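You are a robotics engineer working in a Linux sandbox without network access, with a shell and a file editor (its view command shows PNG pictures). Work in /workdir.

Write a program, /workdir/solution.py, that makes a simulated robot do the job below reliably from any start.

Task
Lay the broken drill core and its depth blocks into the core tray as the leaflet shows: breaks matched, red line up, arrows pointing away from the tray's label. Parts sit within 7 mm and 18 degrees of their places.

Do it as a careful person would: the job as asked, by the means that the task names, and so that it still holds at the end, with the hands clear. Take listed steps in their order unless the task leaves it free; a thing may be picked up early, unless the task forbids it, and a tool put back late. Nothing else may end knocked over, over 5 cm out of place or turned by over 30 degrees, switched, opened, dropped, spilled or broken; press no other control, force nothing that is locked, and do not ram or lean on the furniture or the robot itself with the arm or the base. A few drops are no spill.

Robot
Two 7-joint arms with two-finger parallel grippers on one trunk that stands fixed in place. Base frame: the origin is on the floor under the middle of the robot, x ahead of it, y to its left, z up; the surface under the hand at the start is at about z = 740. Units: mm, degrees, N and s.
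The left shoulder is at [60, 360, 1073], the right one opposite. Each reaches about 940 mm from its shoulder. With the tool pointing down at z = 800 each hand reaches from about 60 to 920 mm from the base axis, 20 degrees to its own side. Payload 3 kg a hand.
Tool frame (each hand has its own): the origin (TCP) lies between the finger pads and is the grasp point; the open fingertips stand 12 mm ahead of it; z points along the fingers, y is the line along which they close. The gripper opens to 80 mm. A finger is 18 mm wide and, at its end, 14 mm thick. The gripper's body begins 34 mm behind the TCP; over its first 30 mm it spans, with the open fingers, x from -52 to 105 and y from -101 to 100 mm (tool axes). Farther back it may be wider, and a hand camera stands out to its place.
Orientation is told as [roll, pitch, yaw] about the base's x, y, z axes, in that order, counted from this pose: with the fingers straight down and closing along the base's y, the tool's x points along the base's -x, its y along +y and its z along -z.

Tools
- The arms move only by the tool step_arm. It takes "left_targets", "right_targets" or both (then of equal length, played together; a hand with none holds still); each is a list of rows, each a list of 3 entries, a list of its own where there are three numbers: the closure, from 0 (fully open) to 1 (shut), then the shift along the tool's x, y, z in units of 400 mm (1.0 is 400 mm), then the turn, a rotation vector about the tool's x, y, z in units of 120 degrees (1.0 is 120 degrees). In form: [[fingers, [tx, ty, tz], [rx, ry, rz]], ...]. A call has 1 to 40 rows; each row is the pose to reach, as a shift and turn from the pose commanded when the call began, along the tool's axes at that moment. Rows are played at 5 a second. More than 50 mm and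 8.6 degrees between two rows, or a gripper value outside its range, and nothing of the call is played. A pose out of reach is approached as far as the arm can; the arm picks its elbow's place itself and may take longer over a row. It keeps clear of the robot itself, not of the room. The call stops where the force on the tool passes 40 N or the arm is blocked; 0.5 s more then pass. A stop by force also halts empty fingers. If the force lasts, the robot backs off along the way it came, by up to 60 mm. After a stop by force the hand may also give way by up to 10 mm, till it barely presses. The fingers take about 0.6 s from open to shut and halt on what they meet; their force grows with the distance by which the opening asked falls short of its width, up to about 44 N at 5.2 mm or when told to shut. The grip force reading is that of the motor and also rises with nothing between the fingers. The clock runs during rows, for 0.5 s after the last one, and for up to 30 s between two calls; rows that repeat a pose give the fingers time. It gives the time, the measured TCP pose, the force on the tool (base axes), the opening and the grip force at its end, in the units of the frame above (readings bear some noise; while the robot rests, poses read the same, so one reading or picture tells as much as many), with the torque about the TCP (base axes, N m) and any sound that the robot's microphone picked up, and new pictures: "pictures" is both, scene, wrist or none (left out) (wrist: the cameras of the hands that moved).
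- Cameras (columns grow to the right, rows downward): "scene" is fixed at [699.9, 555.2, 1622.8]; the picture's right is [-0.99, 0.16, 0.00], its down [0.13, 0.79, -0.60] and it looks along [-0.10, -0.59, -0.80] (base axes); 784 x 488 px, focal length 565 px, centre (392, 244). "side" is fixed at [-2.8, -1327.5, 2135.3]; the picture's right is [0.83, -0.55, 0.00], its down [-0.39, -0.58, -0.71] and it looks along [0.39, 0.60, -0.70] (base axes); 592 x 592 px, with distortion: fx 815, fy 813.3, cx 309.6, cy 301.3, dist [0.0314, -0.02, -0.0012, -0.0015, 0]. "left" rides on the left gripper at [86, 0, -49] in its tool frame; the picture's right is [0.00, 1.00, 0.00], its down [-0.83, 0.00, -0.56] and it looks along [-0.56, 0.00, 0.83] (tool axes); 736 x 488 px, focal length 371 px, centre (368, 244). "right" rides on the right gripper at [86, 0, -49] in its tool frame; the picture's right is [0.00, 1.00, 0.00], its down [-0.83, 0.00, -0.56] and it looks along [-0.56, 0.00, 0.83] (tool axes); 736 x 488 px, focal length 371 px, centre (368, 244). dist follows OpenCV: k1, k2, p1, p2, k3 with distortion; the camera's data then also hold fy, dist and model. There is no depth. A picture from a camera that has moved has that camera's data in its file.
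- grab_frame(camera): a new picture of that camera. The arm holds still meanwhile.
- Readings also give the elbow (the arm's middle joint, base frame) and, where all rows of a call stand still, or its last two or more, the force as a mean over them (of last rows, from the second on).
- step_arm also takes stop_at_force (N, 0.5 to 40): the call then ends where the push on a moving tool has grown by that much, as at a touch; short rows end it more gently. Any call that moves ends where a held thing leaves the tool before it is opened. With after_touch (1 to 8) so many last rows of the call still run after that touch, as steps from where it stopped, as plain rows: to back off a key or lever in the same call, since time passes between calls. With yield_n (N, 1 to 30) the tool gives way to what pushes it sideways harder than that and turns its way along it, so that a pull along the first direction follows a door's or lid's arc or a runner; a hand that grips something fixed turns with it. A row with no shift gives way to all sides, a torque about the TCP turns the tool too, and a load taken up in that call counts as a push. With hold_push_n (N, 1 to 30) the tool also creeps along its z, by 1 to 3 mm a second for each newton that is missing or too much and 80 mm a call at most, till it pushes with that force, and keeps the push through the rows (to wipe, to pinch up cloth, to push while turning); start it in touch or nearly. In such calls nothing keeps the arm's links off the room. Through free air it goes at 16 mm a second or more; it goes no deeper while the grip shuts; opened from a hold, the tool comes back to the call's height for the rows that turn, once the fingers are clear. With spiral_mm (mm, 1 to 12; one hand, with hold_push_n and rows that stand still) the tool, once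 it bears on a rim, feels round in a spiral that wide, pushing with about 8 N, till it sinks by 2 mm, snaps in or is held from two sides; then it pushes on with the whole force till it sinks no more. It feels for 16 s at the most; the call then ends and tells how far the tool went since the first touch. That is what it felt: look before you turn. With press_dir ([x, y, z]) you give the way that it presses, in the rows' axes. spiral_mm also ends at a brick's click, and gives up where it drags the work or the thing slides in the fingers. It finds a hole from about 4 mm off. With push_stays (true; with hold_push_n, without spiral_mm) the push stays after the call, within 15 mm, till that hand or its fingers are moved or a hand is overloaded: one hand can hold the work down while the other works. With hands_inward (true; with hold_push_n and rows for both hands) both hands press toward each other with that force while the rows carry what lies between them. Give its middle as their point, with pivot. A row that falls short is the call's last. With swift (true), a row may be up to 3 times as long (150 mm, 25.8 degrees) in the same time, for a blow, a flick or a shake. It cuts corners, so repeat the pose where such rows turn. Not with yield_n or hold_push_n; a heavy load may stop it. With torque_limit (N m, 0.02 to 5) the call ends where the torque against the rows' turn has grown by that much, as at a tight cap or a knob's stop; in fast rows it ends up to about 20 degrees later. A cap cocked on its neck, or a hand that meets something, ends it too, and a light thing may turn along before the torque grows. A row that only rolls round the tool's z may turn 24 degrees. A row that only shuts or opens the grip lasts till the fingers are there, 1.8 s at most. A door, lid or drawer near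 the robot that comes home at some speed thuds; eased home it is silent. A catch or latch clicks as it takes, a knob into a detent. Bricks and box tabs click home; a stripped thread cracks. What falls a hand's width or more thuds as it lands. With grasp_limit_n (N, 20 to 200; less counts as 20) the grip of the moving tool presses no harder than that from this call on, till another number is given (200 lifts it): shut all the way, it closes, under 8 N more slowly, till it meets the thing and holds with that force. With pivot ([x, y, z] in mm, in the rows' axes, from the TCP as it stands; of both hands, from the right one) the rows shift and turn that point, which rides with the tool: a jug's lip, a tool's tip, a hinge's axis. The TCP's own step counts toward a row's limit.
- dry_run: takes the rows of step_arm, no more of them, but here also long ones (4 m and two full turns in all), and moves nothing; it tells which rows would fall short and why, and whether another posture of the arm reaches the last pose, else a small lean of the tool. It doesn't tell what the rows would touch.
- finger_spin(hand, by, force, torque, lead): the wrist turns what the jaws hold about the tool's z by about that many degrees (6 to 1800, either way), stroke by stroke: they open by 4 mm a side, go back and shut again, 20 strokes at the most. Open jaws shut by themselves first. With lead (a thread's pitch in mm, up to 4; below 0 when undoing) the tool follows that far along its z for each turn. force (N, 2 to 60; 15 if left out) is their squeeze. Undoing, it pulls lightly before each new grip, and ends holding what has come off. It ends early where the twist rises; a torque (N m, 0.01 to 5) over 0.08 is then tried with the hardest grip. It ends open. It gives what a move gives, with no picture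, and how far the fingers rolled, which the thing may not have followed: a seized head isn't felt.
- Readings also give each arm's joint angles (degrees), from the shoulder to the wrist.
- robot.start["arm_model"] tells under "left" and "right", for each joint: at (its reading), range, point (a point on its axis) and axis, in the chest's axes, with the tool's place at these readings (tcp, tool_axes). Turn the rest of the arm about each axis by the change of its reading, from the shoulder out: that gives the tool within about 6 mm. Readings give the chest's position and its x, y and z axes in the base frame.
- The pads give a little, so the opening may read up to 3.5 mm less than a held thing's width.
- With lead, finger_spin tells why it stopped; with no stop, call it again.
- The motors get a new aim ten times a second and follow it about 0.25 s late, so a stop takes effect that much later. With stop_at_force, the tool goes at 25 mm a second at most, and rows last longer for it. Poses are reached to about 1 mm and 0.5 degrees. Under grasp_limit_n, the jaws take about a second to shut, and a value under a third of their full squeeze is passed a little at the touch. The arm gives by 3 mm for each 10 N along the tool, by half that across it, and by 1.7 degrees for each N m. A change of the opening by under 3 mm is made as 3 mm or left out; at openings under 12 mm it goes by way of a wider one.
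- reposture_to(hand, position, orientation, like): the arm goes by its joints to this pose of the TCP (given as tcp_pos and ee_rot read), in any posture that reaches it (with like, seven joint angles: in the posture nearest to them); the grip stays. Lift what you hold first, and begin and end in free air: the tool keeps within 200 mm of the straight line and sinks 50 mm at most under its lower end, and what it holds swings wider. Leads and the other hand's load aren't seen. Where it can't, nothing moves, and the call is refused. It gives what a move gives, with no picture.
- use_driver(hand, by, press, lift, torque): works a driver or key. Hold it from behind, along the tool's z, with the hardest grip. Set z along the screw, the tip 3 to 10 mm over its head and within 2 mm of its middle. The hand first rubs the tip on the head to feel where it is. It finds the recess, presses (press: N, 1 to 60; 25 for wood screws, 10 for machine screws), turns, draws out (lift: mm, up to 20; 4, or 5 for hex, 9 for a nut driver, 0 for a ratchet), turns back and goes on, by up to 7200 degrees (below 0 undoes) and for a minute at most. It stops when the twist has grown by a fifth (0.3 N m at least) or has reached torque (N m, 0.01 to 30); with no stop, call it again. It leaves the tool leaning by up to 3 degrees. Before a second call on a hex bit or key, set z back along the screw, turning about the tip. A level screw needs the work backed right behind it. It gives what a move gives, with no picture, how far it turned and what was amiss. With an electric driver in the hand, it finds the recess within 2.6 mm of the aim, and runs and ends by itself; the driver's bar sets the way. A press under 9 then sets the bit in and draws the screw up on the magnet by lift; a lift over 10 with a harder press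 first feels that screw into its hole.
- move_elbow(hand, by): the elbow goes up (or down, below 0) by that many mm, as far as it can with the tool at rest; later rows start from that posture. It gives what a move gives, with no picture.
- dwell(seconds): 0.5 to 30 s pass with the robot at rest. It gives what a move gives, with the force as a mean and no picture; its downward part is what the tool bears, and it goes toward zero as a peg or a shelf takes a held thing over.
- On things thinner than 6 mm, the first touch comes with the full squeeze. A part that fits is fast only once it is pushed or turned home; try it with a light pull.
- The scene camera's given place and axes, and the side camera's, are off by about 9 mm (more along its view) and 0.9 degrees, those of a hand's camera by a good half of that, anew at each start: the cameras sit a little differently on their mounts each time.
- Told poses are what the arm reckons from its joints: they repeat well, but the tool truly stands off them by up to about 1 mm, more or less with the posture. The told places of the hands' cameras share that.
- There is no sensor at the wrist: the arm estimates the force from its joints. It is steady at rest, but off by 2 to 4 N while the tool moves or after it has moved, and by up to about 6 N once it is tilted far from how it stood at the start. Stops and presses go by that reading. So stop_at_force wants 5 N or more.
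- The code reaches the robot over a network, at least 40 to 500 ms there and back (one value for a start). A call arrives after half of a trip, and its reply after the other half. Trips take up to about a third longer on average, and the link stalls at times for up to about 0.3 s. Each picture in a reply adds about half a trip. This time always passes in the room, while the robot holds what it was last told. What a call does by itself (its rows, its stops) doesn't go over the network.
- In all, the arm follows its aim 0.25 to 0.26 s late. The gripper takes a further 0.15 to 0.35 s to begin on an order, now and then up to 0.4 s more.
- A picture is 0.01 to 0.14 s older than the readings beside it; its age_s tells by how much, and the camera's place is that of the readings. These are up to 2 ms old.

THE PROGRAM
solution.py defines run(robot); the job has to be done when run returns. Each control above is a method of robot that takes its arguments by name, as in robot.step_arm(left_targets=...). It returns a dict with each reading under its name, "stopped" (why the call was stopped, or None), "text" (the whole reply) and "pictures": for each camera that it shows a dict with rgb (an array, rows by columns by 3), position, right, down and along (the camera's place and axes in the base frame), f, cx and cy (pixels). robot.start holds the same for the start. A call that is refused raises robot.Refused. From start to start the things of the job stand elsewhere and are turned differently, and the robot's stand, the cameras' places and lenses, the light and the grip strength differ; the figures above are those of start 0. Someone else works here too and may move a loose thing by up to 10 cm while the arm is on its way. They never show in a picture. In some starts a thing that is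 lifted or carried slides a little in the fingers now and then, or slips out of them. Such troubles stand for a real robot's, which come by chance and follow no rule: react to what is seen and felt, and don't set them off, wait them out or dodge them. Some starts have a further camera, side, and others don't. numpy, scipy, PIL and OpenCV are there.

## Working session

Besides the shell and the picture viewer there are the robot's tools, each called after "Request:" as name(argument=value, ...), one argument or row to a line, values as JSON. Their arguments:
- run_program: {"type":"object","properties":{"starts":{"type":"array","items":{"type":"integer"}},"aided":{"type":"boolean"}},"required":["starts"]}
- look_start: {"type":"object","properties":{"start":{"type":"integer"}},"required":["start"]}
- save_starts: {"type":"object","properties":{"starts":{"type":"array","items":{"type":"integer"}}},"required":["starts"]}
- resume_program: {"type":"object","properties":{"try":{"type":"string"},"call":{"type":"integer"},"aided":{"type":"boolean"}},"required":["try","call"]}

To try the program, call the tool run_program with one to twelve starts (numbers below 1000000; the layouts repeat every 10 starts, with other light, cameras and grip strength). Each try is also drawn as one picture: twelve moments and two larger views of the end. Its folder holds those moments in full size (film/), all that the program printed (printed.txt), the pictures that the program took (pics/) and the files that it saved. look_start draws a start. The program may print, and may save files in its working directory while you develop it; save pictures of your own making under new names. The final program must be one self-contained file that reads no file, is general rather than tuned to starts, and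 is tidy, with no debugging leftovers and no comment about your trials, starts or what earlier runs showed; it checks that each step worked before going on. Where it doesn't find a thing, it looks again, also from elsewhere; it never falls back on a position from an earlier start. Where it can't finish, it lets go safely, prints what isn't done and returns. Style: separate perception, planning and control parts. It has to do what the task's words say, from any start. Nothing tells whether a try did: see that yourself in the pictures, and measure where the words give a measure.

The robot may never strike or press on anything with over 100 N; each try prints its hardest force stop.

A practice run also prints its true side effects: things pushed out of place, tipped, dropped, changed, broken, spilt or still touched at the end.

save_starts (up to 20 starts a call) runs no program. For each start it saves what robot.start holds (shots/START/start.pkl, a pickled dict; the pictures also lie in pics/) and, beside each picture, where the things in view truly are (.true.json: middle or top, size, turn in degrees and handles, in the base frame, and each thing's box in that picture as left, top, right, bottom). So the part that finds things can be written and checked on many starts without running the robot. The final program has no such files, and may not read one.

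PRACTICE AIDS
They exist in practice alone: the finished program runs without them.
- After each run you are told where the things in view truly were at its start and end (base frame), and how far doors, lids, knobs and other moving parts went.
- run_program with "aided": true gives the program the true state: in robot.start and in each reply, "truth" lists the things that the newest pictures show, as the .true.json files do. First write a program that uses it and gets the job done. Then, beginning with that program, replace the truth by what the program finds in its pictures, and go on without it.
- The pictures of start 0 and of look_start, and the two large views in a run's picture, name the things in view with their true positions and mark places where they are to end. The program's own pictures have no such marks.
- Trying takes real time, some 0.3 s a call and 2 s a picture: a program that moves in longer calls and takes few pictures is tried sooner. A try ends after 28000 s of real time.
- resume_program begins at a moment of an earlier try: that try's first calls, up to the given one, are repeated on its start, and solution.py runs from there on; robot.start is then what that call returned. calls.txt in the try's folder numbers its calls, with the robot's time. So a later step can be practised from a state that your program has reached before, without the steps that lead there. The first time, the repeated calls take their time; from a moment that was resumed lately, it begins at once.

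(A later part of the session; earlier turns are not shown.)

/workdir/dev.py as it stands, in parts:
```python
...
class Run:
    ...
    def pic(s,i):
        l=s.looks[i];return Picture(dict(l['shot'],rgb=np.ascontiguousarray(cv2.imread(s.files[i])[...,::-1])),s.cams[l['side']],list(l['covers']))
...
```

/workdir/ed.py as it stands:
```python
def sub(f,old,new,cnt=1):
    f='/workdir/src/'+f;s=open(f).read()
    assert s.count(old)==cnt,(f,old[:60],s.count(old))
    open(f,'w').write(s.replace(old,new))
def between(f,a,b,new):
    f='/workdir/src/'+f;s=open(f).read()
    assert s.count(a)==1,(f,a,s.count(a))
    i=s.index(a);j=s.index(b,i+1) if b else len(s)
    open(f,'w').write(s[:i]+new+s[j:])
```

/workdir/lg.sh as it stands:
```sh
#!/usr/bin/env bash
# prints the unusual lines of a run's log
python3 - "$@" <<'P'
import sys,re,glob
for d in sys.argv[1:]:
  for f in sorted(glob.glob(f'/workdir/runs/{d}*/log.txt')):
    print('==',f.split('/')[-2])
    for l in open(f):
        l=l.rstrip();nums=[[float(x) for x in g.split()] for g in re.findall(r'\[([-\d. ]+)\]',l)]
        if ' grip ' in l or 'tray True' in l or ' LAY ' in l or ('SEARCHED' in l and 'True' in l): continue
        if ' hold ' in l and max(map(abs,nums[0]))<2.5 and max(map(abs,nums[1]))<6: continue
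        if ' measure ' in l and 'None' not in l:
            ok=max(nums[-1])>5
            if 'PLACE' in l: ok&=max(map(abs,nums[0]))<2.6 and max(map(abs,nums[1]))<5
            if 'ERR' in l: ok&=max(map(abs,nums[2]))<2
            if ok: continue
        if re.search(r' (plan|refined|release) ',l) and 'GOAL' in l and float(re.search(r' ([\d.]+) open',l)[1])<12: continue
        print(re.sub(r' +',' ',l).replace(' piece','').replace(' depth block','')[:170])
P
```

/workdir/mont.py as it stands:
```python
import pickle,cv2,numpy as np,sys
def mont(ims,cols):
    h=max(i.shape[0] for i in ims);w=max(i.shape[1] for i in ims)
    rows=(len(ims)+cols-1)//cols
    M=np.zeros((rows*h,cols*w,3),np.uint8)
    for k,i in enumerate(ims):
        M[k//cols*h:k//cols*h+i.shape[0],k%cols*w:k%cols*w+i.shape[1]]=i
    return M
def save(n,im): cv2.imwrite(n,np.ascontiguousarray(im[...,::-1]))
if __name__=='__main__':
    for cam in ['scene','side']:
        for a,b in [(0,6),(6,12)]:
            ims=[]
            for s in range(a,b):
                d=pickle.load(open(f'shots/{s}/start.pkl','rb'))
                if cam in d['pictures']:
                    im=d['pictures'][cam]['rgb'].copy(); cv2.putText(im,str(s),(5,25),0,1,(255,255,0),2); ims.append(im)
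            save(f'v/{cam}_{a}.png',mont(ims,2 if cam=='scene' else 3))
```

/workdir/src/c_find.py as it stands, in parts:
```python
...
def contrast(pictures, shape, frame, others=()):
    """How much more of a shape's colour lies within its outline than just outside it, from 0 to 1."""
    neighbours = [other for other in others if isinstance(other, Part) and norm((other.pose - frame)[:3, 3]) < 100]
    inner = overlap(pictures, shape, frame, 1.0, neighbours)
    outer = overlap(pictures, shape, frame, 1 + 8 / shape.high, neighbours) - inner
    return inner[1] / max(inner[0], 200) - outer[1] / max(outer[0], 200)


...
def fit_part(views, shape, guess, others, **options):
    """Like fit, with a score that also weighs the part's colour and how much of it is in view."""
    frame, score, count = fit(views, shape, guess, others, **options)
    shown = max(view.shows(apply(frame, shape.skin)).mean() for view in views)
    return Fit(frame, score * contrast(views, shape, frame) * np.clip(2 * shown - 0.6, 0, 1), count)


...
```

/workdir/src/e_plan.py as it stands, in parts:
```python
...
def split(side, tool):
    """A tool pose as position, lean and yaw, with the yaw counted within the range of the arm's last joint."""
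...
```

```bash
cd /workdir; python - <<'E'
from ed import *
sub('c_find.py',"score * contrast(views, shape, frame) *","score * contrast(views, shape, frame, others) *")
E
./lg.sh 015_start15 | head -24;  ./lg.sh 015_start15 | grep -n "red" | head -12;  ./lg.sh 015_start19 | grep -v "NO MOVE" | head -24
```

```text
== 015_start15
 54 98 survey True [ 714.7 -259.7 739.4][-90. -0. 0.] 2 racks, leaflet [ -0. 108.8 -0. ] missing [] 303s
 60 143 ! stopped in row 9 (right hand): the held thing left the tool; the commanded pose is now the []
 61 144 short right [ 692.6 -149.7 837.8] yaw 32 tilt 0 lean 0 aim [ 772.7 -117.2 839.9] yaw -0 tilt 0 lean -0
 91 196 SEARCHED yellow False
 93 203 short right [ 732. -149.8 899. ] yaw -0 tilt 15 lean 0 aim [ 729.3 -149.7 896.7] yaw 0 tilt 15 lean 0
120 251 SEARCHED yellow False
122 256 measure short laterite None scores [0. 0. 0.]
122 256 plan short laterite right 20.7 open 44 lift 0.0 REST [ 556. -232. 757.4][180. -0. 0.] 3.4s
124 262 plan short laterite right 107.6 open 44 lift 0.0 REST [ 556. -336. 757.4][ 180. -0. -108.] 21.2s
127 284 plan short laterite right 28.8 open 44 lift 0.0 REST [ 556. -284. 757.4][180. -0. -18.] 2.9s
152 338 plan long laterite left 24.6 open 44 lift 0.0 REST [ 556. -232. 757.4][ 0. -0. 0.] 6.9s
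236 540 FOUND yellow [ 646.4 -145.8 764.4][109. -0. -0.] ERR [ 0.4 -1.8 1.4] -71 tilt 68
236 540 plan short marl right 11.2 open 80 lift 0.0 REST [ 552. -156. 757.4][180. -0. 0.] 1.7s
239 550 refined short marl right 9.2 open 80 lift 0.0 REST [ 552. -156. 757.4][180. -0. 0.] 0.6s
245 569 ! None ["right hand out of reach, approached as far as the arm can: row 1 (row 1: the arm would meet the robot's body; short by 14.0 mm and 3.0 degrees)"]
246 571 short right [ 336. -299.1 817.9] yaw -158 tilt 27 lean -5 aim [ 535.6 -168. 818.3] yaw -147 tilt 30 lean -4
249 577 ! None ['right hand out of reach, approached as far as the arm can: row 1']
255 588 ! None ["right hand out of reach, approached as far as the arm can: row 9 (row 9: the arm would meet the robot's body; short by 8.0 mm and 0.0 degrees)"]
256 590 short right [ 330.6 -252.9 819.4] yaw -147 tilt 30 lean -4 aim [ 561.2 -152. 819.6] yaw 24 tilt 1 lean -1
257 591 ! None ["right hand out of reach, approached as far as the arm can: row 2 (row 2: the arm would meet the robot's body; short by 27.0 mm and 0.0 degrees)"]
258 593 short right [ 330.6 -252.9 819.4] yaw -147 tilt 30 lean -4 aim [ 340. -430. 1060.] yaw 0 tilt 0 lean 0
285 656 plan short limestone left 19.5 open 44 lift 0.0 REST [ 552. -156. 757.4][ 0. -0. 0.] 2.1s
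322 741 plan yellow left 2.3 open 28 lift 0.0 REST [ 552. -104. 759.4][ 0. -0. 0.] 0.5s
== 015_start19
 56 93 survey True [715.2 -59.9 739.9][-90. -0. 0.] 2 racks, leaflet [ 0. 108.8 -0.1] missing [] 278s
 91 203 plan short sandstone right 13.6 open 44 lift 0.7 GOAL 0.5s
 93 207 refined short sandstone right 12.8 open 44 lift 0.7 GOAL 0.0s
123 277 measure green [551. 55.9 756.6][154.7 -0. -0. ] ERR [-2. 0.9 -3.4] -0 scores [7.3 7.3 7.9 7.3 4. 3.3 6.2 7.9]
148 333 plan short marl right 22.1 open 80 lift 0.0 REST [552. 72. 757.9][180. -0. 0.] 1.6s
152 352 ! None ['right hand out of reach, approached as far as the arm can: row 21 (row 21: joint 2, 7 at its end (1 is at the shoulder); short by 20.0 mm and 0.0 degrees
153 354 short right [ 915. -353.6 822.6] yaw -139 tilt 50 lean 4 aim [ 935.7 -353.8 820.2] yaw -139 tilt 50 lean 4
199 463 hold [-2.7 -0.4 -1.7][-0.1 0.4 -0. ] ERR [ 0.2 -2. -1.2] 0
214 492 plan long basalt left 72.4 open 44 lift 0.0 REST [544. 204. 757.9][ 0. -0. 54.] 6.0s
216 503 refined long basalt left 11.3 open 44 lift 0.0 REST [544. 204. 757.9][ 0. -0. 54.] 0.0s
226 524 plan long basalt left 27.2 open 44 lift 1.4 REST [540. 128. 757.9][ 0. -0. 18.] 3.6s
233 540 LOST short marl None
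288 659 INSPECT
296 679 measure yellow PLACE [ 0.1 -0. -0.1][-0.7 0. 0. ] ERR [-0.5 -1.2 -0.1] -1 scores [5. 5. 5. 5. 4.2 2.9 3.7 5. ]
300 696 short right [ 891.1 -389.7 881.4] yaw 35 tilt 30 lean 0 aim [ 892.2 -387.1 882.9] yaw 35 tilt 30 lean -0
302 698 FOUND short marl [ 950.8 -346. 757.9][-109. 0. 0.8] ERR [ 0.3 -0.3 -0.1] -0
306 705 INSPECT
314 725 measure green PLACE [-4.4 2.5 -3.3][0.3 6.1 2.7] ERR [ 2.1 3.1 -3.4] 0 scores [5. 4.7 5.5 4.2 3.5 1.3 2.5 4.2]
314 725 measure short basalt PLACE [ 0.5 -0.2 0.1][-0. -0. 1.6] ERR [-0.4 0. -0.1] 0 scores [4.9 4.9 4.9 2.4 2.8 0. ]
320 744 short right [ 892.8 -389.9 881.9] yaw 35 tilt 30 lean 0 aim [ 892.4 -387. 880.9] yaw 35 tilt 30 lean -0
322 746 INSPECT
329 764 measure green PLACE [-1. 0.9 0. ][-0.3 0. -0.1] ERR [ 0.6 -0.4 -0.1] -0 scores [4.9 4.9 4.9 5. 3.4 1.7 2.5 5. ]
329 764 measure short basalt PLACE [ 0.5 -0.1 0.1][-0.1 0. 1.4] ERR [-0.3 -0.1 -0.1] 0 scores [4.8 4.9 4.9 2.5 2.8 0. ]
```

```bash
cd /workdir && ./lg.sh 015_start15 | sed -n '25,40p'; ./lg.sh 015_start11 | sed -n '2,30p'; cat > pv.py <<'E'
from dev import *
ims=[];s=float(sys.argv[1])
for a in sys.argv[2:]:
    r,*ns=a.split(',');R=Run(r)
    for n in ns:
        i=min(range(len(R.looks)),key=lambda i:abs(R.looks[i]['n']-int(n)));im=cv2.resize(R.pic(i).rgb,None,fx=s,fy=s,interpolation=cv2.INTER_AREA)
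        cv2.putText(im,str(R.looks[i]['n']),(5,20),0,.7,(255,255,0),2);ims.append(im)
k=min(len(ims),int(1250/ims[0].shape[1]))
while len(ims)%k: ims.append(ims[0]*0)
cv2.imwrite('v/a.png',np.vstack([np.hstack(ims[i:i+k]) for i in range(0,len(ims),k)])[...,::-1])
E
python pv.py .55 015_start15,64,122,124,127,236,330
```

```text
328 756 measure yellow None scores [1.6 1.7 0. 4.5 3.2 4.8 4.5 0. ]
328 756 LOST yellow None
344 795 ! stopped in row 10 (right hand): the force on the tool changed by as much as was asked; the []
345 797 short right [ 657.2 -119.9 805.2] yaw 90 tilt 0 lean -0 aim [ 656.7 -117.8 778.3] yaw 90 tilt 0 lean -0
349 803 ! stopped in row 11 (right hand): the force on the tool changed by as much as was asked; the []
350 805 short right [ 656.7 -119.5 805.2] yaw 90 tilt 0 lean -0 aim [ 656.9 -117.9 778.4] yaw 90 tilt 0 lean -0
371 853 ! stopped in row 11 (left hand): the force on the tool changed by as much as was asked; the []
372 855 short left [ 656.7 -117.8 804.7] yaw -90 tilt 1 lean 0 aim [ 656.7 -116.4 777.4] yaw -90 tilt 1 lean -0
376 861 ! stopped in row 11 (left hand): the force on the tool changed by as much as was asked; the []
377 863 short left [ 657.1 -117.7 804.4] yaw -90 tilt 0 lean 0 aim [ 656.8 -115.9 777.9] yaw -90 tilt 1 lean -0
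395 903 ! stopped in row 11 (left hand): the force on the tool changed by as much as was asked; the []
396 904 short left [ 657.3 -119. 799.8] yaw -90 tilt 14 lean 0 aim [ 657.1 -117.9 773.7] yaw -90 tilt 14 lean 0
401 912 ! stopped in row 11 (left hand): the force on the tool changed by as much as was asked; the []
402 914 short left [ 657.1 -119.5 800. ] yaw -90 tilt 13 lean 1 aim [ 656.9 -118.1 773.8] yaw -90 tilt 13 lean 0
422 961 ! stopped in row 11 (right hand): the force on the tool changed by as much as was asked; the []
423 963 short right [ 657.2 -119.4 799.2] yaw 89 tilt 15 lean 0 aim [ 656.5 -118.3 774.1] yaw 90 tilt 15 lean 0
 54 93 survey True [765.1 -59.3 740. ][-90. -0. 0.] 2 racks, leaflet [ -0. 108.8 -0. ] missing ['short marl'] 289s
 57 130 FOUND short marl [ 818.2 -440.5 766. ][-89.8 0. -0.8] ERR [ 0.1 0.2 -0. ] 0
 61 144 short left [579.4 -91.5 835.1] yaw -115 tilt 15 lean -0 aim [581.5 -91.4 837.4] yaw -115 tilt 15 lean -0
 77 180 plan short laterite right 21.5 open 44 lift 0.0 REST [ 604. -168. 758.][180. -0. 0.] 4.1s
110 257 plan long laterite left 25.8 open 44 lift 0.0 REST [604. -88. 758.][ 0. -0. 0.] 9.7s
142 336 plan short sandstone left 29.6 open 44 lift 0.0 REST [ 604. -168. 758.][ 0. -0. 0.] 2.1s
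149 355 refined short sandstone left 8.1 open 44 lift 0.0 REST [ 604. -168. 758.][ 0. -0. 0.] 0.0s
257 602 measure red [ 593.5 -251.8 757.5][80.7 -0.6 0. ] ERR [ 0.5 2.2 -2.5] -0 scores [6.6 6.5 7.7 6.5 4.5 4.5 6. 7.7]
260 609 ! stopped in row 5 (right hand): the held thing left the tool; the commanded pose is now the []
263 614 FOUND red [ 593.8 -252.8 760. ][80.2 -0. 0. ] ERR [ 0.8 0.2 -0. ] -1
269 632 ! stopped in row 20 (right hand): the held thing left the tool; the commanded pose is now th []
276 646 FOUND red [706.5 56.1 762.1][176.4 80.3 -93.2] ERR [ 0.5 0.1 -2.9] -4 tilt 90
276 646 plan long basalt left 3.5 open 44 lift 0.0 REST [ 604. -168. 758.][ 0. -0. 0.] 1.5s
287 673 plan white left 2.0 open 45 lift 0.0 REST [604. -64. 760.][ 0. -0. 0.] 0.4s
300 700 plan NO MOVE
303 709 measure red [708.1 56.2 755. ][176.8 90. -93.5] ERR [ 2.1 0.2 -10. ] -3 tilt 90 scores [6.6 6.6 5.2 3.6 3.5 5.5 3.9 3.6]
303 709 plan NO MOVE
303 709 plan NO MOVE
305 711 measure red [708.4 55.9 755. ][-107.9 90. -18. ] ERR [ 2.4 -0.1 -10. ] 72 tilt 90 scores [6.5 6.6 5.3 3. 3.6 6.6 3.1 5.3]
305 711 plan NO MOVE
305 711 plan short basalt right 10.1 open 80 lift 0.0 REST [604. 24. 758.][ 0. -0. 0.] 3.0s
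312 730 refined short basalt right 8.3 open 80 lift 0.0 REST [604. 24. 758.][ 0. -0. 0.] 0.8s
330 773 short left [601.2 25.9 817. ] yaw 2 tilt 0 lean 0 aim [601.3 24.4 820.2] yaw 1 tilt 0 lean -0
343 804 ! stopped in row 11 (right hand): the force on the tool changed by as much as was asked; the []
344 806 short right [706.8 44.7 799.5] yaw 90 tilt 1 lean 0 aim [707.1 44.7 772.2] yaw 90 tilt 1 lean 0
348 812 ! stopped in row 11 (right hand): the force on the tool changed by as much as was asked; the []
349 813 short right [707.3 45. 797. ] yaw 90 tilt 2 lean 2 aim [707.2 44.5 771.4] yaw 90 tilt 2 lean 2
367 855 ! stopped in row 11 (left hand): the force on the tool changed by as much as was asked; the []
368 856 short left [707.7 32.9 796.3] yaw -91 tilt 1 lean -1 aim [707.1 33. 772.1] yaw -91 tilt 1 lean -1
```

View /workdir/v/a.png

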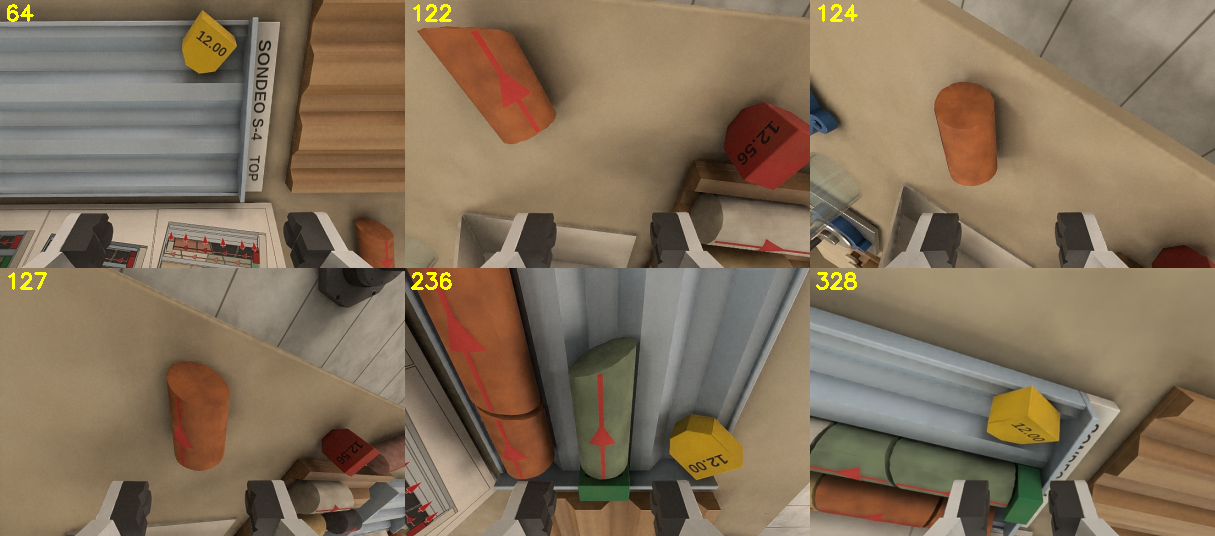

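```bash
cd /workdir && ls && wc -l src/* && cat src/a_model.py src/b_percept.py
```

```text
colstat.py
colstat2.py
colstat3.py
dev.py
ed.py
fit_tray.py
lg.sh
lib0.py
mk.sh
mont.py
o0.txt
o1.txt
pics
pv.py
runs
shots
solution.py
src
start0
t1.py
t10.py
t11.py
t12.py
t13.py
t14.py
t15.py
t16.py
t17.py
t18.py
t19.py
t2.py
t20.py
t21.py
t22.py
t23.py
t3.py
t4.py
t5.py
t6.py
t7.py
t8.py
t9.py
v
   333 src/a_model.py
   247 src/b_percept.py
    57 src/base0.py
   227 src/c_find.py
    27 src/collect.py
   195 src/d_scene.py
    77 src/debug.py
   335 src/e_plan.py
   312 src/f_control.py
    32 src/test1.py
    13 src/test2.py
    23 src/test3.py
  1878 total
"""Lay a broken drill core and its depth blocks into the core tray, as the leaflet shows.

Models      the shapes of the parts, the tray, the racks and the hand, and the leaflet's plan.
Perception  calibrates the hand cameras on the tray and fits those shapes to the pictures.
Planning    picks arm, grasp and, where needed, a spot to set a part down and take it anew.
Control     moves the arms, and checks each step by sight and by feel before the next.

Lengths are in mm, angles in degrees; poses are 4 x 4 matrices in the base frame.
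"""
import contextlib
import functools
import itertools
import operator
import zlib
from collections import namedtuple

import cv2
import numpy as np
from scipy import ndimage
from scipy.spatial import cKDTree
from scipy.spatial.transform import Rotation

# ======================================================================================
# Geometry
# ======================================================================================

X, Y, Z = np.eye(3)


def pose(position=(0, 0, 0), yaw=0.0, pitch=0.0, roll=0.0):
    cy, cp, cr = np.cos(np.radians([yaw, pitch, roll]))
    sy, sp, sr = np.sin(np.radians([yaw, pitch, roll]))
    return np.array([[cy * cp, cy * sp * sr - sy * cr, cy * sp * cr + sy * sr, position[0]],
                     [sy * cp, sy * sp * sr + cy * cr, sy * sp * cr - cy * sr, position[1]],
                     [-sp, cp * sr, cp * cr, position[2]],
                     [0.0, 0.0, 0.0, 1.0]])


def moved(frame, shift=(0, 0, 0), turn=None):
    """The frame shifted, and turned about its own origin; both are given in base axes."""
    result = frame.copy()
    result[..., :3, 3] += shift
    if turn is not None:
        result[..., :3, :3] = cv2.Rodrigues(np.radians(turn))[0] @ frame[..., :3, :3]
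    return result


def apply(frame, points):
    """Points of a frame (or of each in a stack of frames) in the frame's parent."""
    if frame.ndim == 2:
        return np.asarray(points) @ frame[:3, :3].T + frame[:3, 3]
    return np.asarray(points) @ frame[:, :3, :3].transpose(0, 2, 1) + frame[:, None, :3, 3]


def local(frame, points):
    return (np.asarray(points) - frame[:3, 3]) @ frame[:3, :3]


def inverse(frame):
    return np.linalg.inv(frame)


def norm(vectors):
    return np.linalg.norm(vectors, axis=-1)


def unit(vectors):
    return vectors / np.maximum(norm(vectors), 1e-9)[..., None]


def turn_of(frame):
    return Rotation.from_matrix(frame[..., :3, :3]).as_rotvec(degrees=True)


def angles_of(frame):
    """Yaw, pitch and roll, as pose() takes them."""
    return np.degrees([np.arctan2(frame[1, 0], frame[0, 0]), -np.arcsin(np.clip(frame[2, 0], -1, 1)),
                       np.arctan2(frame[2, 1], frame[2, 2])])


def alike(frames, other, distance, angle):
    """Whether frames lie within a distance and an angle of another."""
    cosines = ((frames * other)[..., :3, :3].sum(axis=(-1, -2)) - 1) / 2
    return (norm((frames - other)[..., :3, 3]) < distance) & (cosines > np.cos(np.radians(angle)))


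def wrapped(angle):
    return (angle + 180.0) % 360.0 - 180.0


def thinned(points, spacing):
    return np.unique((points / spacing).round() * spacing, axis=0)


def grid(*axes):
    return np.stack(np.meshgrid(*axes, indexing="ij"), axis=-1).astype(float)


# ======================================================================================
# Models
# ======================================================================================

def edge_points(start, end, outward, spacing):
    """Rows of (point, direction, outward normal) along a straight edge."""
    start, end = np.asarray(start, float), np.asarray(end, float)
    count = max(1, round(norm(end - start) / spacing))
    rows = np.empty((count, 3, 3))
    rows[:, 0] = start + np.outer((np.arange(count) + 0.5) / count, end - start)
    rows[:, 1], rows[:, 2] = unit(end - start), outward
    return rows


class Prism:
    """An anticlockwise (y, z) profile drawn out along x, between the faces x = end + y tan(slant)."""
    CELL, BORDER = 0.5, 24

    def __init__(self, profile, ends, slants=(0, 0), spacing=4.0, smooth=False):
        self.profile, self.ends = np.array(profile, float), np.array(ends, float)
        self.slopes = np.tan(np.radians(slants))
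        rims = [np.column_stack([end + slope * self.profile[:, 0], self.profile])
                for end, slope in zip(self.ends, self.slopes)]
        self.corners = np.concatenate(rims)
        self.faces = unit(np.array([[-1, self.slopes[0], 0], [1, -self.slopes[1], 0]]))
        sides = np.roll(self.profile, -1, axis=0) - self.profile
        normals = unit(np.column_stack([np.zeros(len(sides)), sides[:, 1], -sides[:, 0]]))
        edges = [edge_points(rim[i - 1], rim[i], normals[i - 1] + face, spacing)
                 for rim, face in zip(rims, self.faces) for i in range(len(rim))]
        if not smooth:
            edges += [edge_points(rims[0][i], rims[1][i], normals[i - 1] + normals[i], spacing)
                      for i in range(len(normals))]
        self.edges = np.concatenate(edges)
        self.origin = self.profile.min(axis=0) - self.BORDER
        cells = grid(*(np.arange(low, high + self.BORDER, self.CELL)
                       for low, high in zip(self.origin, self.profile.max(axis=0))))
        outline = self.profile.astype(np.float32)
        self.section = -np.array([[cv2.pointPolygonTest(outline, cell, True) for cell in row]
                                  for row in cells.tolist()])

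    def distance(self, points):
        """Signed distance of points from the surface, below 0 inside."""
        cells = (points[..., 1:] - self.origin) / self.CELL
        inside = np.clip(cells, 0, np.array(self.section.shape) - 1)
        across = ndimage.map_coordinates(self.section, np.moveaxis(inside, -1, 0), order=1)
        across += np.abs(cells - inside).max(axis=-1) * self.CELL
        along = (points @ self.faces.T - self.ends * self.faces[:, 0]).max(axis=-1)
        return np.where((across > 0) & (along > 0), np.hypot(across, along), np.maximum(across, along))


class Shape:
    """A rigid thing of one colour, put together from prisms. rests are the ways in which it lies on a table."""
    mark_edges, symmetries, rests, most_turn = np.empty((0, 3, 3)), [pose()], [pose()], 100

    def __init__(self, colour, *prisms):
        self.colour, self.prisms = colour, prisms
        self.corners = np.concatenate([prism.corners for prism in prisms])
        self.low, self.high = self.corners.min(axis=0), self.corners.max(axis=0)

    def distance(self, points, limit):
        """Signed distance of points in the shape's frame, told up to a limit."""
        result = np.full(points.shape[:-1], float(limit))
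        near = ((points > self.low - limit) & (points < self.high + limit)).all(axis=-1)
        if near.any():
            result[near] = np.min([prism.distance(points[near]) for prism in self.prisms], axis=0).clip(max=limit)
        return result

    def edges(self, eye):
        return np.concatenate([prism.edges for prism in self.prisms])

    def rests_near(self, frame):
        """The ways of lying into which one grasp can turn the shape from a pose, the nearest first."""
        turns = np.degrees(np.arccos(np.clip([rest[2, :3] @ frame[2, :3] for rest in self.rests], -1, 1)))
        return [self.rests[i] for i in np.argsort(turns) if turns[i] < turns.min() + self.most_turn]


class Core(Shape):
    """A piece of core. Its arrow points along x and its red line faces z. It rests on one of its facets."""
    RADIUS, FACET = 18.0, 18
    LINE, ARROW_FOOT, ARROW_TIP, ARROW_WIDTH = 1.5, -7.0, 9.5, 8.0
    rests = [pose((0, 0, 18), roll=roll) for roll in range(-180, 180, FACET)]
    outlines, most_turn = [pose((0, 0, 18))], 42

    def __init__(self, colour, length, slants):
        around = np.radians(np.arange(0, 360, 10))
        ring = self.RADIUS * np.column_stack([np.cos(around), np.sin(around)])
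        super().__init__(colour, Prism(ring, (-length / 2, length / 2), slants, smooth=True))
        self.length = length
        self.skin = np.concatenate([self.corners[:36:3] * (1 - t) + self.corners[36::3] * t
                                    for t in np.linspace(0, 1, 7)])
        end, taper = length / 2 - 3, self.ARROW_WIDTH / (self.ARROW_TIP - self.ARROW_FOOT)
        half = [(-end, self.LINE), (self.ARROW_FOOT, self.LINE), (self.ARROW_FOOT, self.ARROW_WIDTH),
                (self.ARROW_TIP - self.LINE / taper, self.LINE), (end, self.LINE)]
        self.mark_edges = np.concatenate([
            edge_points((x0, side * y0, 0), (x1, side * y1, 0),
                        unit(np.array([y0 - y1, side * (x1 - x0), 0])), 4.0 if y0 == y1 else 1.5)
            for (x0, y0), (x1, y1) in zip(half, half[1:]) for side in (1, -1)])
        top = grid(np.arange(-end, end, 1.5), np.arange(-6, 7, 1.5), [0]).reshape(-1, 3)
        spread = np.where(top[:, 0] > self.ARROW_FOOT, (self.ARROW_TIP - top[:, 0]) * taper, 0)
        self.mark = top[np.abs(top[:, 1]) < np.maximum(spread, 1)]
        for points in (self.mark, self.mark_edges[:, 0]):
            points[:, 2] = np.sqrt((self.RADIUS + 0.4) ** 2 - points[:, 1] ** 2)

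    def edges(self, eye):
        towards = np.arctan2(eye[2], eye[1])
        aside = np.arccos(self.RADIUS / max(norm(eye[1:]), self.RADIUS))
        prism, flanks = self.prisms[0], []
        for angle in (towards - aside, towards + aside):
            normal = np.array([0, np.cos(angle), np.sin(angle)])
            start, end = (self.RADIUS * normal + x * X for x in prism.ends + prism.slopes * self.RADIUS * normal[1])
            flanks.append(edge_points(start, end, normal, 3.0))
        return np.concatenate([prism.edges] + flanks)


class Block(Shape):
    """A depth block: thin along x, with its lower corners cut to fit a channel. Both faces bear the depth."""
    symmetries = [pose(), pose(yaw=180)]
    rests = [pose((0, 0, 20)), pose((0, 0, 20), roll=180), pose((0, 0, 10), pitch=90), pose((0, 0, 10), pitch=-90),
             pose((0, 0, 18.5), roll=90), pose((0, 0, 18.5), roll=-90)]
    outlines = rests[:3] + rests[4:5]

    def __init__(self, colour):
        profile = [(-7.5, -20), (7.5, -20), (18.3, -9), (18.3, 20), (-18.3, 20), (-18.3, -9)]
        super().__init__(colour, Prism(profile, (-9.8, 9.8), spacing=3.0))
        self.skin = np.concatenate([self.corners, self.prisms[0].edges[::3, 0]])


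def box(low, high, spacing=8.0):
    return Prism([low[1:], (high[1], low[2]), high[1:], (low[1], high[2])], (low[0], high[0]), spacing=spacing)


def channelled(half_length, half_width, pitch, floor, rim=()):
    """A board with three channels along x. rim is the outer end of its top's profile."""
    channel = [(20.5, floor + 12), (8.5, floor), (-8.5, floor), (-20.5, floor + 12)]
    rim = list(rim) or [(half_width, floor + 12)]
    top = [(middle + y, z) for middle in (pitch, 0, -pitch) for y, z in channel]
    profile = [(-half_width, 0), (half_width, 0)] + rim + top + [(-y, z) for y, z in reversed(rim)]
    return Prism(profile, (-half_length, half_length), spacing=14.0)


TABLE_HEIGHT, LEAFLET_HEIGHT, LEAFLET_SLOPE = 740.0, 290.0, 60.0

# The tray's frame lies on the table under its middle; x points away from the label.
TRAY_END, TRAY_PITCH, TRAY_FLOOR = 154.5, 58.0, 5.0
TRAY = Shape("tray", channelled(TRAY_END, 91, TRAY_PITCH, TRAY_FLOOR, [(91, 19.5), (87, 19.5), (87, 17)]),
             box((-TRAY_END - 5, -91, 0), (-TRAY_END, 91, 32), 5), box((TRAY_END, -91, 0), (TRAY_END + 5, 91, 32), 5))
LABEL = Shape("pale", box((-185, -91, 0), (-TRAY_END - 5, 91, 5)))
RACK_END, RACK_PITCH, RACK_FLOOR = 112.5, 68.0, 8.0
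RACK = Shape("wood", channelled(RACK_END, 102, RACK_PITCH, RACK_FLOOR))

# The leaflet's steps: one channel each, filled from the label on. A part is given with the
# x of its middle in the tray; a core with its length and its breaks' slants.
LEAFLET = [
    (TRAY_PITCH, [("yellow depth block", -142.5, Block("yellow")),
                  ("short laterite piece", -103.0, Core("laterite", 56.5, (0, 20))),
                  ("long laterite piece", -30.6, Core("laterite", 83.0, (20, -15))),
                  ("short sandstone piece", 38.0, Core("sandstone", 48.7, (-15, 25))),
                  ("long sandstone piece", 108.2, Core("sandstone", 86.5, (25, 0)))]),
    (0.0, [("green depth block", -142.5, Block("green")),
           ("long marl piece", -88.7, Core("marl", 84.2, (0, -24))),
           ("short marl piece", -17.5, Core("marl", 52.5, (-24, 14))),
           ("long limestone piece", 52.1, Core("pale", 80.5, (14, -20))),
           ("short limestone piece", 123.4, Core("pale", 56.5, (-20, 0)))]),
    (-TRAY_PITCH, [("red depth block", -142.5, Block("red")),
                   ("short basalt piece", -105.4, Core("basalt", 50.7, (0, 18))),
                   ("long basalt piece", -39.3, Core("basalt", 76.4, (18, -25))),
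                   ("short granite piece", 25.8, Core("granite", 48.4, (-25, -8))),
                   ("long granite piece", 91.5, Core("granite", 76.6, (-8, 0))),
                   ("white depth block", 141.8, Block("pale"))]),
]


def leaflet_stand(ends):
    """The room that a leaflet's sloping board and its stand take; y points away from the reader."""
    back = LEAFLET_HEIGHT / np.tan(np.radians(LEAFLET_SLOPE))
    return Shape("pale", Prism([(0, 0), (back, 0), (back, LEAFLET_HEIGHT)], ends))


def box_skin(low, high, spacing):
    points = grid(*(np.linspace(a, b, int(np.ceil((b - a) / spacing)) + 1) for a, b in zip(low, high))).reshape(-1, 3)
    return points[((points == low) | (points == high)).any(axis=1)]


# The robot. The boxes are given in the tool's frame, a finger's from its pad outward.
SIDES = {"left": 1, "right": -1}
SHOULDERS = {side: np.array([60.0, 360.0 * sign, 1073.0]) for side, sign in SIDES.items()}
UPPER_ARM, FOREARM, WRIST_BEHIND, WRIST_ASIDE = 326.6, 392.8, 207.0, 88.0
HOME_PLACE, HOME_JOINTS = (340, 430, 1060), (14, -49, 0, 162, 0, 67, 14)
FINGERS_DOWN = np.diag([-1.0, 1.0, -1.0, 1.0])
CAMERA_PLACE, CAMERA_AIM = np.array([86.0, 0.0, -49.0]), np.array([-0.41, 0.0, 0.91])
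WIDE_OPEN, PAD_AHEAD, PAD_HALF_WIDTH = 80.0, 12.0, 9.0
FINGER_BOXES = [((-9, 0, -7), (9, 14.5, 12), 5), ((-10, 4, -20), (10, 21, -12), 10), ((-11, 10, -34), (11, 27, -26), 11)]
BODY_BOXES = [((-21, -94, -45), (21, 94, -34), 12), ((-23, -101, -100), (23, 101, -45), 16),
              ((-32, -45, -126), (32, 45, -50), 22), ((-53, -16, -85), (107, 16, -38), 16)]


class Hand:
    """Points on the hand's skin, spaced more or less widely."""

    def __init__(self, coarseness):
        self.finger, self.body = (np.concatenate([box_skin(low, high, coarseness * step) for low, high, step in boxes])
                                  for boxes in (FINGER_BOXES, BODY_BOXES))

    def fingers(self, openings):
        finger = self.finger + np.multiply.outer(openings, Y[None] / 2)
        return np.concatenate([finger, finger * [1, -1, 1]], axis=-2)


HAND, ROUGH_HAND, HAND_CORNERS = Hand(1), Hand(1.7), Hand(100)


def tool_pose(position, yaw=0.0, pitch=0.0):
    return pose(position, yaw, pitch) @ FINGERS_DOWN


class Thing:
    """A shape, and where it was last seen (None where that isn't known)."""

    def __init__(self, shape, frame=None):
        self.shape, self.pose = shape, frame

    def distance(self, points, limit):
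        return self.shape.distance(local(self.pose, points), limit)


class Part(Thing):
    """A thing with a place in the tray's frame. While it is missing, clues are the poses where it may be."""

    def __init__(self, name, shape, place):
        super().__init__(shape)
        self.name, self.place = name, place
        self.held, self.clues = False, []

    def lose(self):
        self.pose, self.clues = None, [self.pose]


# ======================================================================================
# Perception: pictures and colours
# ======================================================================================

# log(red / green), log(blue / green) and log brightness, less the table's: mean, then spread.
# Things that take on their surroundings' tint in shade have a second entry for that.
COLOURS = {
    "table": [((-0.003, 0.005, 0.05), (0.018, 0.026, 0.25)), ((0.008, -0.015, -0.55), (0.017, 0.024, 0.3))],
    "pale": [((-0.052, 0.097, 0.2), (0.02, 0.028, 0.3)), ((-0.036, 0.066, -0.4), (0.02, 0.028, 0.25))],
    "tray": [((-0.166, 0.24, 0.15), (0.022, 0.028, 0.28)), ((-0.155, 0.235, -0.5), (0.03, 0.04, 0.3))],
    "wood": [((0.135, -0.105, -0.2), (0.032, 0.042, 0.3)), ((0.2, -0.18, -0.85), (0.05, 0.06, 0.35))],
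    "laterite": [((0.41, -0.27, -0.45), (0.05, 0.07, 0.33)), ((0.37, -0.24, -1.25), (0.04, 0.06, 0.25))],
    "sandstone": [((0.077, -0.185, -0.12), (0.022, 0.032, 0.33))],
    "marl": [((-0.168, -0.04, -0.38), (0.03, 0.04, 0.35))],
    "basalt": [((-0.063, 0.178, -0.75), (0.028, 0.033, 0.3)), ((-0.01, 0.12, -1.5), (0.035, 0.04, 0.3))],
    "granite": [((0.2, 0.06, -0.2), (0.04, 0.035, 0.33)), ((0.25, 0.0, -1.1), (0.035, 0.04, 0.35))],
    "yellow": [((0.125, -1.03, -0.2), (0.05, 0.25, 0.35))],
    "green": [((-0.65, -0.235, -0.55), (0.16, 0.07, 0.35))],
    "red": [((0.85, 0.06, -0.45), (0.17, 0.1, 0.35))],
}


def log_colours(rgb, blur):
    logs = np.log(cv2.GaussianBlur(rgb.astype(np.float32), (0, 0), blur) + 4)
    return np.dstack([logs[..., 0] - logs[..., 1], logs[..., 2] - logs[..., 1], logs.mean(axis=2)])


def likelihood(values, mean, spread):
    squares = np.square((values - np.float32(mean)) / np.float32(spread)) @ np.ones(3, np.float32)
    return np.exp(-0.5 * np.minimum(squares, 80)) / float(np.prod(spread))


def sample(image, pixels):
    """The image's values at pixel places given in any array shape; 0 outside it."""
    count = pixels.size // 2
    rows = np.zeros((count // 64 + 1, 64, 2), np.float32)
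    rows.reshape(-1, 2)[:count] = pixels.reshape(-1, 2)
    values = cv2.remap(image, rows, None, cv2.INTER_LINEAR).reshape((-1,) + image.shape[2:])
    return values[:count].reshape(pixels.shape[:-1] + image.shape[2:])


def packed(shares):
    """An image of values from 0 to 1 in little memory."""
    return zlib.compress((shares * 50).round().astype(np.uint8), 1)


def unpacked(data):
    return np.frombuffer(zlib.decompress(data), np.uint8) / np.float32(50)


class Camera:
    """What is learnt of a hand camera: how it sits off its told pose, and how the table looks in it."""

    def __init__(self):
        self.mount, self.table_colour = pose(), None


class Picture:
    """A hand camera's picture. covers are the corner sets of what rides with the hand and blocks the view."""

    def __init__(self, shot, camera, covers):
        self.rgb, self.camera, self.covers = shot["rgb"], camera, covers
        self.focal, self.centre = shot["f"], np.array([shot["cx"], shot["cy"]]) - 0.5
        self.told = pose(shot["position"])
        self.told[:3, :3] = Rotation.from_matrix(
            np.column_stack([shot["right"], shot["down"], shot["along"]])).as_matrix()
        self.locate()

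    def locate(self):
        """Takes over the camera's calibration."""
        self.pose = self.told @ self.camera.mount
        self.eye = self.pose[:3, 3]
        self.open = 1 - cv2.dilate(self.mask(self.covers), np.ones((9, 9)))

    def cover(self, corners):
        self.covers.append(corners)
        self.locate()

    def project(self, points):
        seen = local(self.pose, points)
        pixels = self.focal * seen[..., :2] / np.maximum(seen[..., 2:], 1.0) + self.centre
        return np.where(seen[..., 2:] > 0, pixels, 1e3 * seen[..., :2]).clip(-2e4, 2e4)

    def mask(self, corner_sets):
        """1 where any of these convex bodies shows."""
        image = np.zeros(self.rgb.shape[:2], np.float32)
        for corners in corner_sets:
            if (local(self.pose, corners)[:, 2] > 0).all():
                cv2.fillConvexPoly(image, cv2.convexHull(self.project(corners).round().astype(np.int32)), 1)
        return image

    def shows(self, points):
        return sample(self.open, self.project(points)) > 0.99

    @functools.lru_cache(maxsize=4)
    def colours(self):
        return log_colours(self.rgb, 0.6) * np.float32([3, 3, 1])

    def maps(self):
        """The packed maps of how likely each pixel is to show each colour, or any ground that parts lie on."""
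        values = log_colours(self.rgb, 1.0) - np.float32(self.camera.table_colour)
        odds = {name: sum(likelihood(values, *entry) for entry in entries) for name, entries in COLOURS.items()}
        total = sum(odds.values()) + 0.3
        odds["ground"] = odds["table"] + odds["wood"] + odds["tray"]
        return {name: packed(odd / total) for name, odd in odds.items()}

    def share(self, colour):
        return unpacked(self.maps[colour]).reshape(self.open.shape)

    def body(self, shape):
        """For each pixel, how likely it is to show a thing like this, with its red mark if it has one."""
        key = "marked " + shape.colour if len(shape.mark_edges) else shape.colour
        if key not in self.maps:
            own = self.share(shape.colour)
            marked = own + np.minimum(self.share("red"), cv2.dilate(own, np.ones((51, 51))))
            self.maps[key] = packed(cv2.morphologyEx(marked, cv2.MORPH_CLOSE, np.ones((7, 7))))
        return self.share(key)


def seen_share(pictures, images, points):
    """The mean of the images at these points, over the pictures that show them."""
    total = count = 0.0
    for picture, image in zip(pictures, images):
        pixels = picture.project(points)
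        weight = sample(picture.open, pixels)
        total, count = total + weight * sample(image, pixels), count + weight
    return total / np.maximum(count, 0.5)


# ======================================================================================
# Perception: fitting a shape to the edges in pictures
# ======================================================================================

Edges = namedtuple("Edges", "points normals targets weights")
Fit = namedtuple("Fit", "pose score count")
NO_FIT, score_of = Fit(None, 0.0, 0), operator.attrgetter("score")
RAY_STEPS = np.r_[-40:-5:6, -3, -1.5, 1.5, 3, 5:30:3, 30:110:6]


def find_edges(picture, shape, frame, others, reach):
    """For each visible point on the shape's edges, the likeliest edge within reach pixels of it."""
    eye = local(frame, picture.eye)
    rows = np.concatenate([shape.edges(eye), shape.mark_edges])
    painted = np.arange(len(rows)) >= len(rows) - len(shape.mark_edges)
    keep = picture.shows(apply(frame, rows[:, 0])) & ~(painted & (unit(eye - rows[:, 0])[:, 2] < 0.2))
    rows, painted = rows[keep], painted[keep]
    rays = rows[:, None, 0] + unit(eye - rows[:, 0])[:, None] * RAY_STEPS[:, None]
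    inside = shape.distance(rays, 1.0) < -0.15
    crease = inside[:, RAY_STEPS < 0].any(axis=1)
    keep = ~inside[:, RAY_STEPS > 0].any(axis=1)
    ahead = apply(frame, rays[:, RAY_STEPS > 0])
    for other in others:
        keep &= other.distance(ahead, 1.0).min(axis=1) > 0.1
    if keep.sum() < 5:
        return None
    rows, painted, crease = rows[keep], painted[keep, None], crease[keep, None]

    pixels = picture.project(apply(frame, rows[:, 0]))
    along, outward = (picture.project(apply(frame, rows[:, 0] + 0.2 * rows[:, i])) - pixels for i in (1, 2))
    along = unit(along)
    normals = along[:, ::-1] * [1, -1]
    normals *= np.where((normals * outward).sum(axis=1) < 0, -1, 1)[:, None]
    offsets = np.arange(-round(reach) - 3, round(reach) + 3.1, 0.5)
    lines = pixels[:, None] + normals[:, None] * offsets[:, None]
    strips = np.stack([lines + step * along[:, None] for step in (-1.5, 0, 1.5)])
    colours, body, red, shown = (sample(image, strips).mean(axis=0) for image in (
        picture.colours(), picture.body(shape), picture.share("red"), picture.open))

    before, after = slice(1, -11), slice(11, -1)
    expected = np.where(painted, (0.15 + red[:, 3:-9]) * (1 - red[:, after]),
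                        np.where(crease, (0.1 + body[:, before]) * body[:, after],
                                 (0.1 + body[:, before]) * (1 - 0.75 * body[:, after])))
    step = colours[:, 8:-4] - colours[:, 4:-8]
    strength = np.where(painted, np.maximum(-step[..., 0], 0), norm(step))
    if len(shape.mark_edges):
        strength *= np.where(crease & ~painted, 1 - np.maximum(red[:, 3:-9], red[:, 9:-3]), 1)
    offsets = offsets[6:-6]
    merit = expected * np.tanh(strength / 0.2) * np.exp(-0.5 * (offsets / reach) ** 2)
    merit *= (np.minimum(shown[:, before], shown[:, after]) > 0.99) & (strength > 0.04)
    peaks = (strength[:, 1:-1] >= strength[:, :-2]) & (strength[:, 1:-1] > strength[:, 2:])
    merit = merit[:, 1:-1] * peaks
    best = merit.argmax(axis=1) + 1
    low, top, high = (strength[np.arange(len(best)), best + i] for i in (-1, 0, 1))
    found = offsets[best] + np.clip(0.25 * (high - low) / np.maximum(2 * top - low - high, 1e-6), -0.25, 0.25)
    return Edges(rows[:, 0], normals, pixels + normals * found[:, None], np.minimum(3 * merit.max(axis=1), 1))


def edge_errors(picture, frame, edges):
    """The edges' errors in pixels, and how they grow with a step of the shape and of the camera's mount."""
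    points = apply(frame, edges.points)
    errors = ((picture.project(points) - edges.targets) * edges.normals).sum(axis=1)
    seen = local(picture.pose, points)
    slope = np.column_stack([edges.normals, -(edges.normals * seen[:, :2]).sum(axis=1) / seen[:, 2]])
    slope *= picture.focal / seen[:, 2:]
    in_base = slope @ picture.pose[:3, :3].T
    return (errors, np.hstack([in_base, np.radians(np.cross(points - frame[:3, 3], in_base))]),
            -np.hstack([slope, np.radians(np.cross(seen, slope))]))


def fit(pictures, shape, guess, others=(), reaches=(5, 3, 1.5, 1), slack=(10, 10, 10, 20, 20, 20), axes=None,
        cameras=()):
    """Moves a shape from a guess until its edges lie on those in the pictures.

    reaches are the search widths of the rounds in mm. slack is how far the guess may be off, along and
    about its own axes or the given ones. The mounts of the given cameras are adjusted along with the shape.
    """
    frame, score, count = guess, 0.0, 0
    others = [other for other in others if other.distance(guess[None, :3, 3], 200)[0] < norm(shape.high) + 110]
    own_axes = np.kron(np.eye(2), (guess if axes is None else axes)[:3, :3].T) / np.array(slack)[:, None]
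    for reach in reaches:
        found = []
        for picture in pictures:
            pixels = max(2.0, reach * picture.focal / norm(picture.eye - frame[:3, 3]))
            edges = find_edges(picture, shape, frame, others, pixels)
            if edges:
                found.append((picture, edges, pixels))
        if not found:
            return Fit(guess, 0.0, 0)
        for tolerance in (1.0, 0.5, 0.3):
            matrix = np.zeros((6 + 6 * len(cameras),) * 2)
            vector = np.zeros(len(matrix))
            matrix[:6, :6] = own_axes.T @ own_axes
            vector[:6] = matrix[:6, :6] @ np.r_[(frame - guess)[:3, 3], turn_of(frame @ inverse(guess))]
            for i, camera in enumerate(cameras):
                span, firmness = slice(6 + 6 * i, 12 + 6 * i), 1 / np.square([5, 5, 8, 0.6, 0.6, 0.6])
                matrix[span, span] = np.diag(firmness)
                vector[span] = firmness * np.r_[camera.mount[:3, 3], turn_of(camera.mount)]
            hits = []
            for picture, edges, pixels in found:
                errors, by_shape, by_mount = edge_errors(picture, frame, edges)
                slopes = np.hstack([by_shape] + [by_mount * (camera is picture.camera) for camera in cameras])
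                weights = 0.3 * edges.weights / (1 + (errors / (tolerance * pixels)) ** 2) ** 2
                matrix += slopes.T @ (weights[:, None] * slopes)
                vector += slopes.T @ (weights * errors)
                hits.append(edges.weights * (np.abs(errors) < 0.6 * pixels))
            change = -np.linalg.solve(matrix, vector).reshape(-1, 2, 3)
            frame = moved(frame, *change[0])
            for camera, step in zip(cameras, change[1:]):
                camera.mount = camera.mount @ moved(pose(), *step)
            for picture in pictures if cameras else ():
                picture.locate()
            score, count = np.concatenate(hits).mean(), sum(map(len, hits))
    return Fit(frame, score, count)
```

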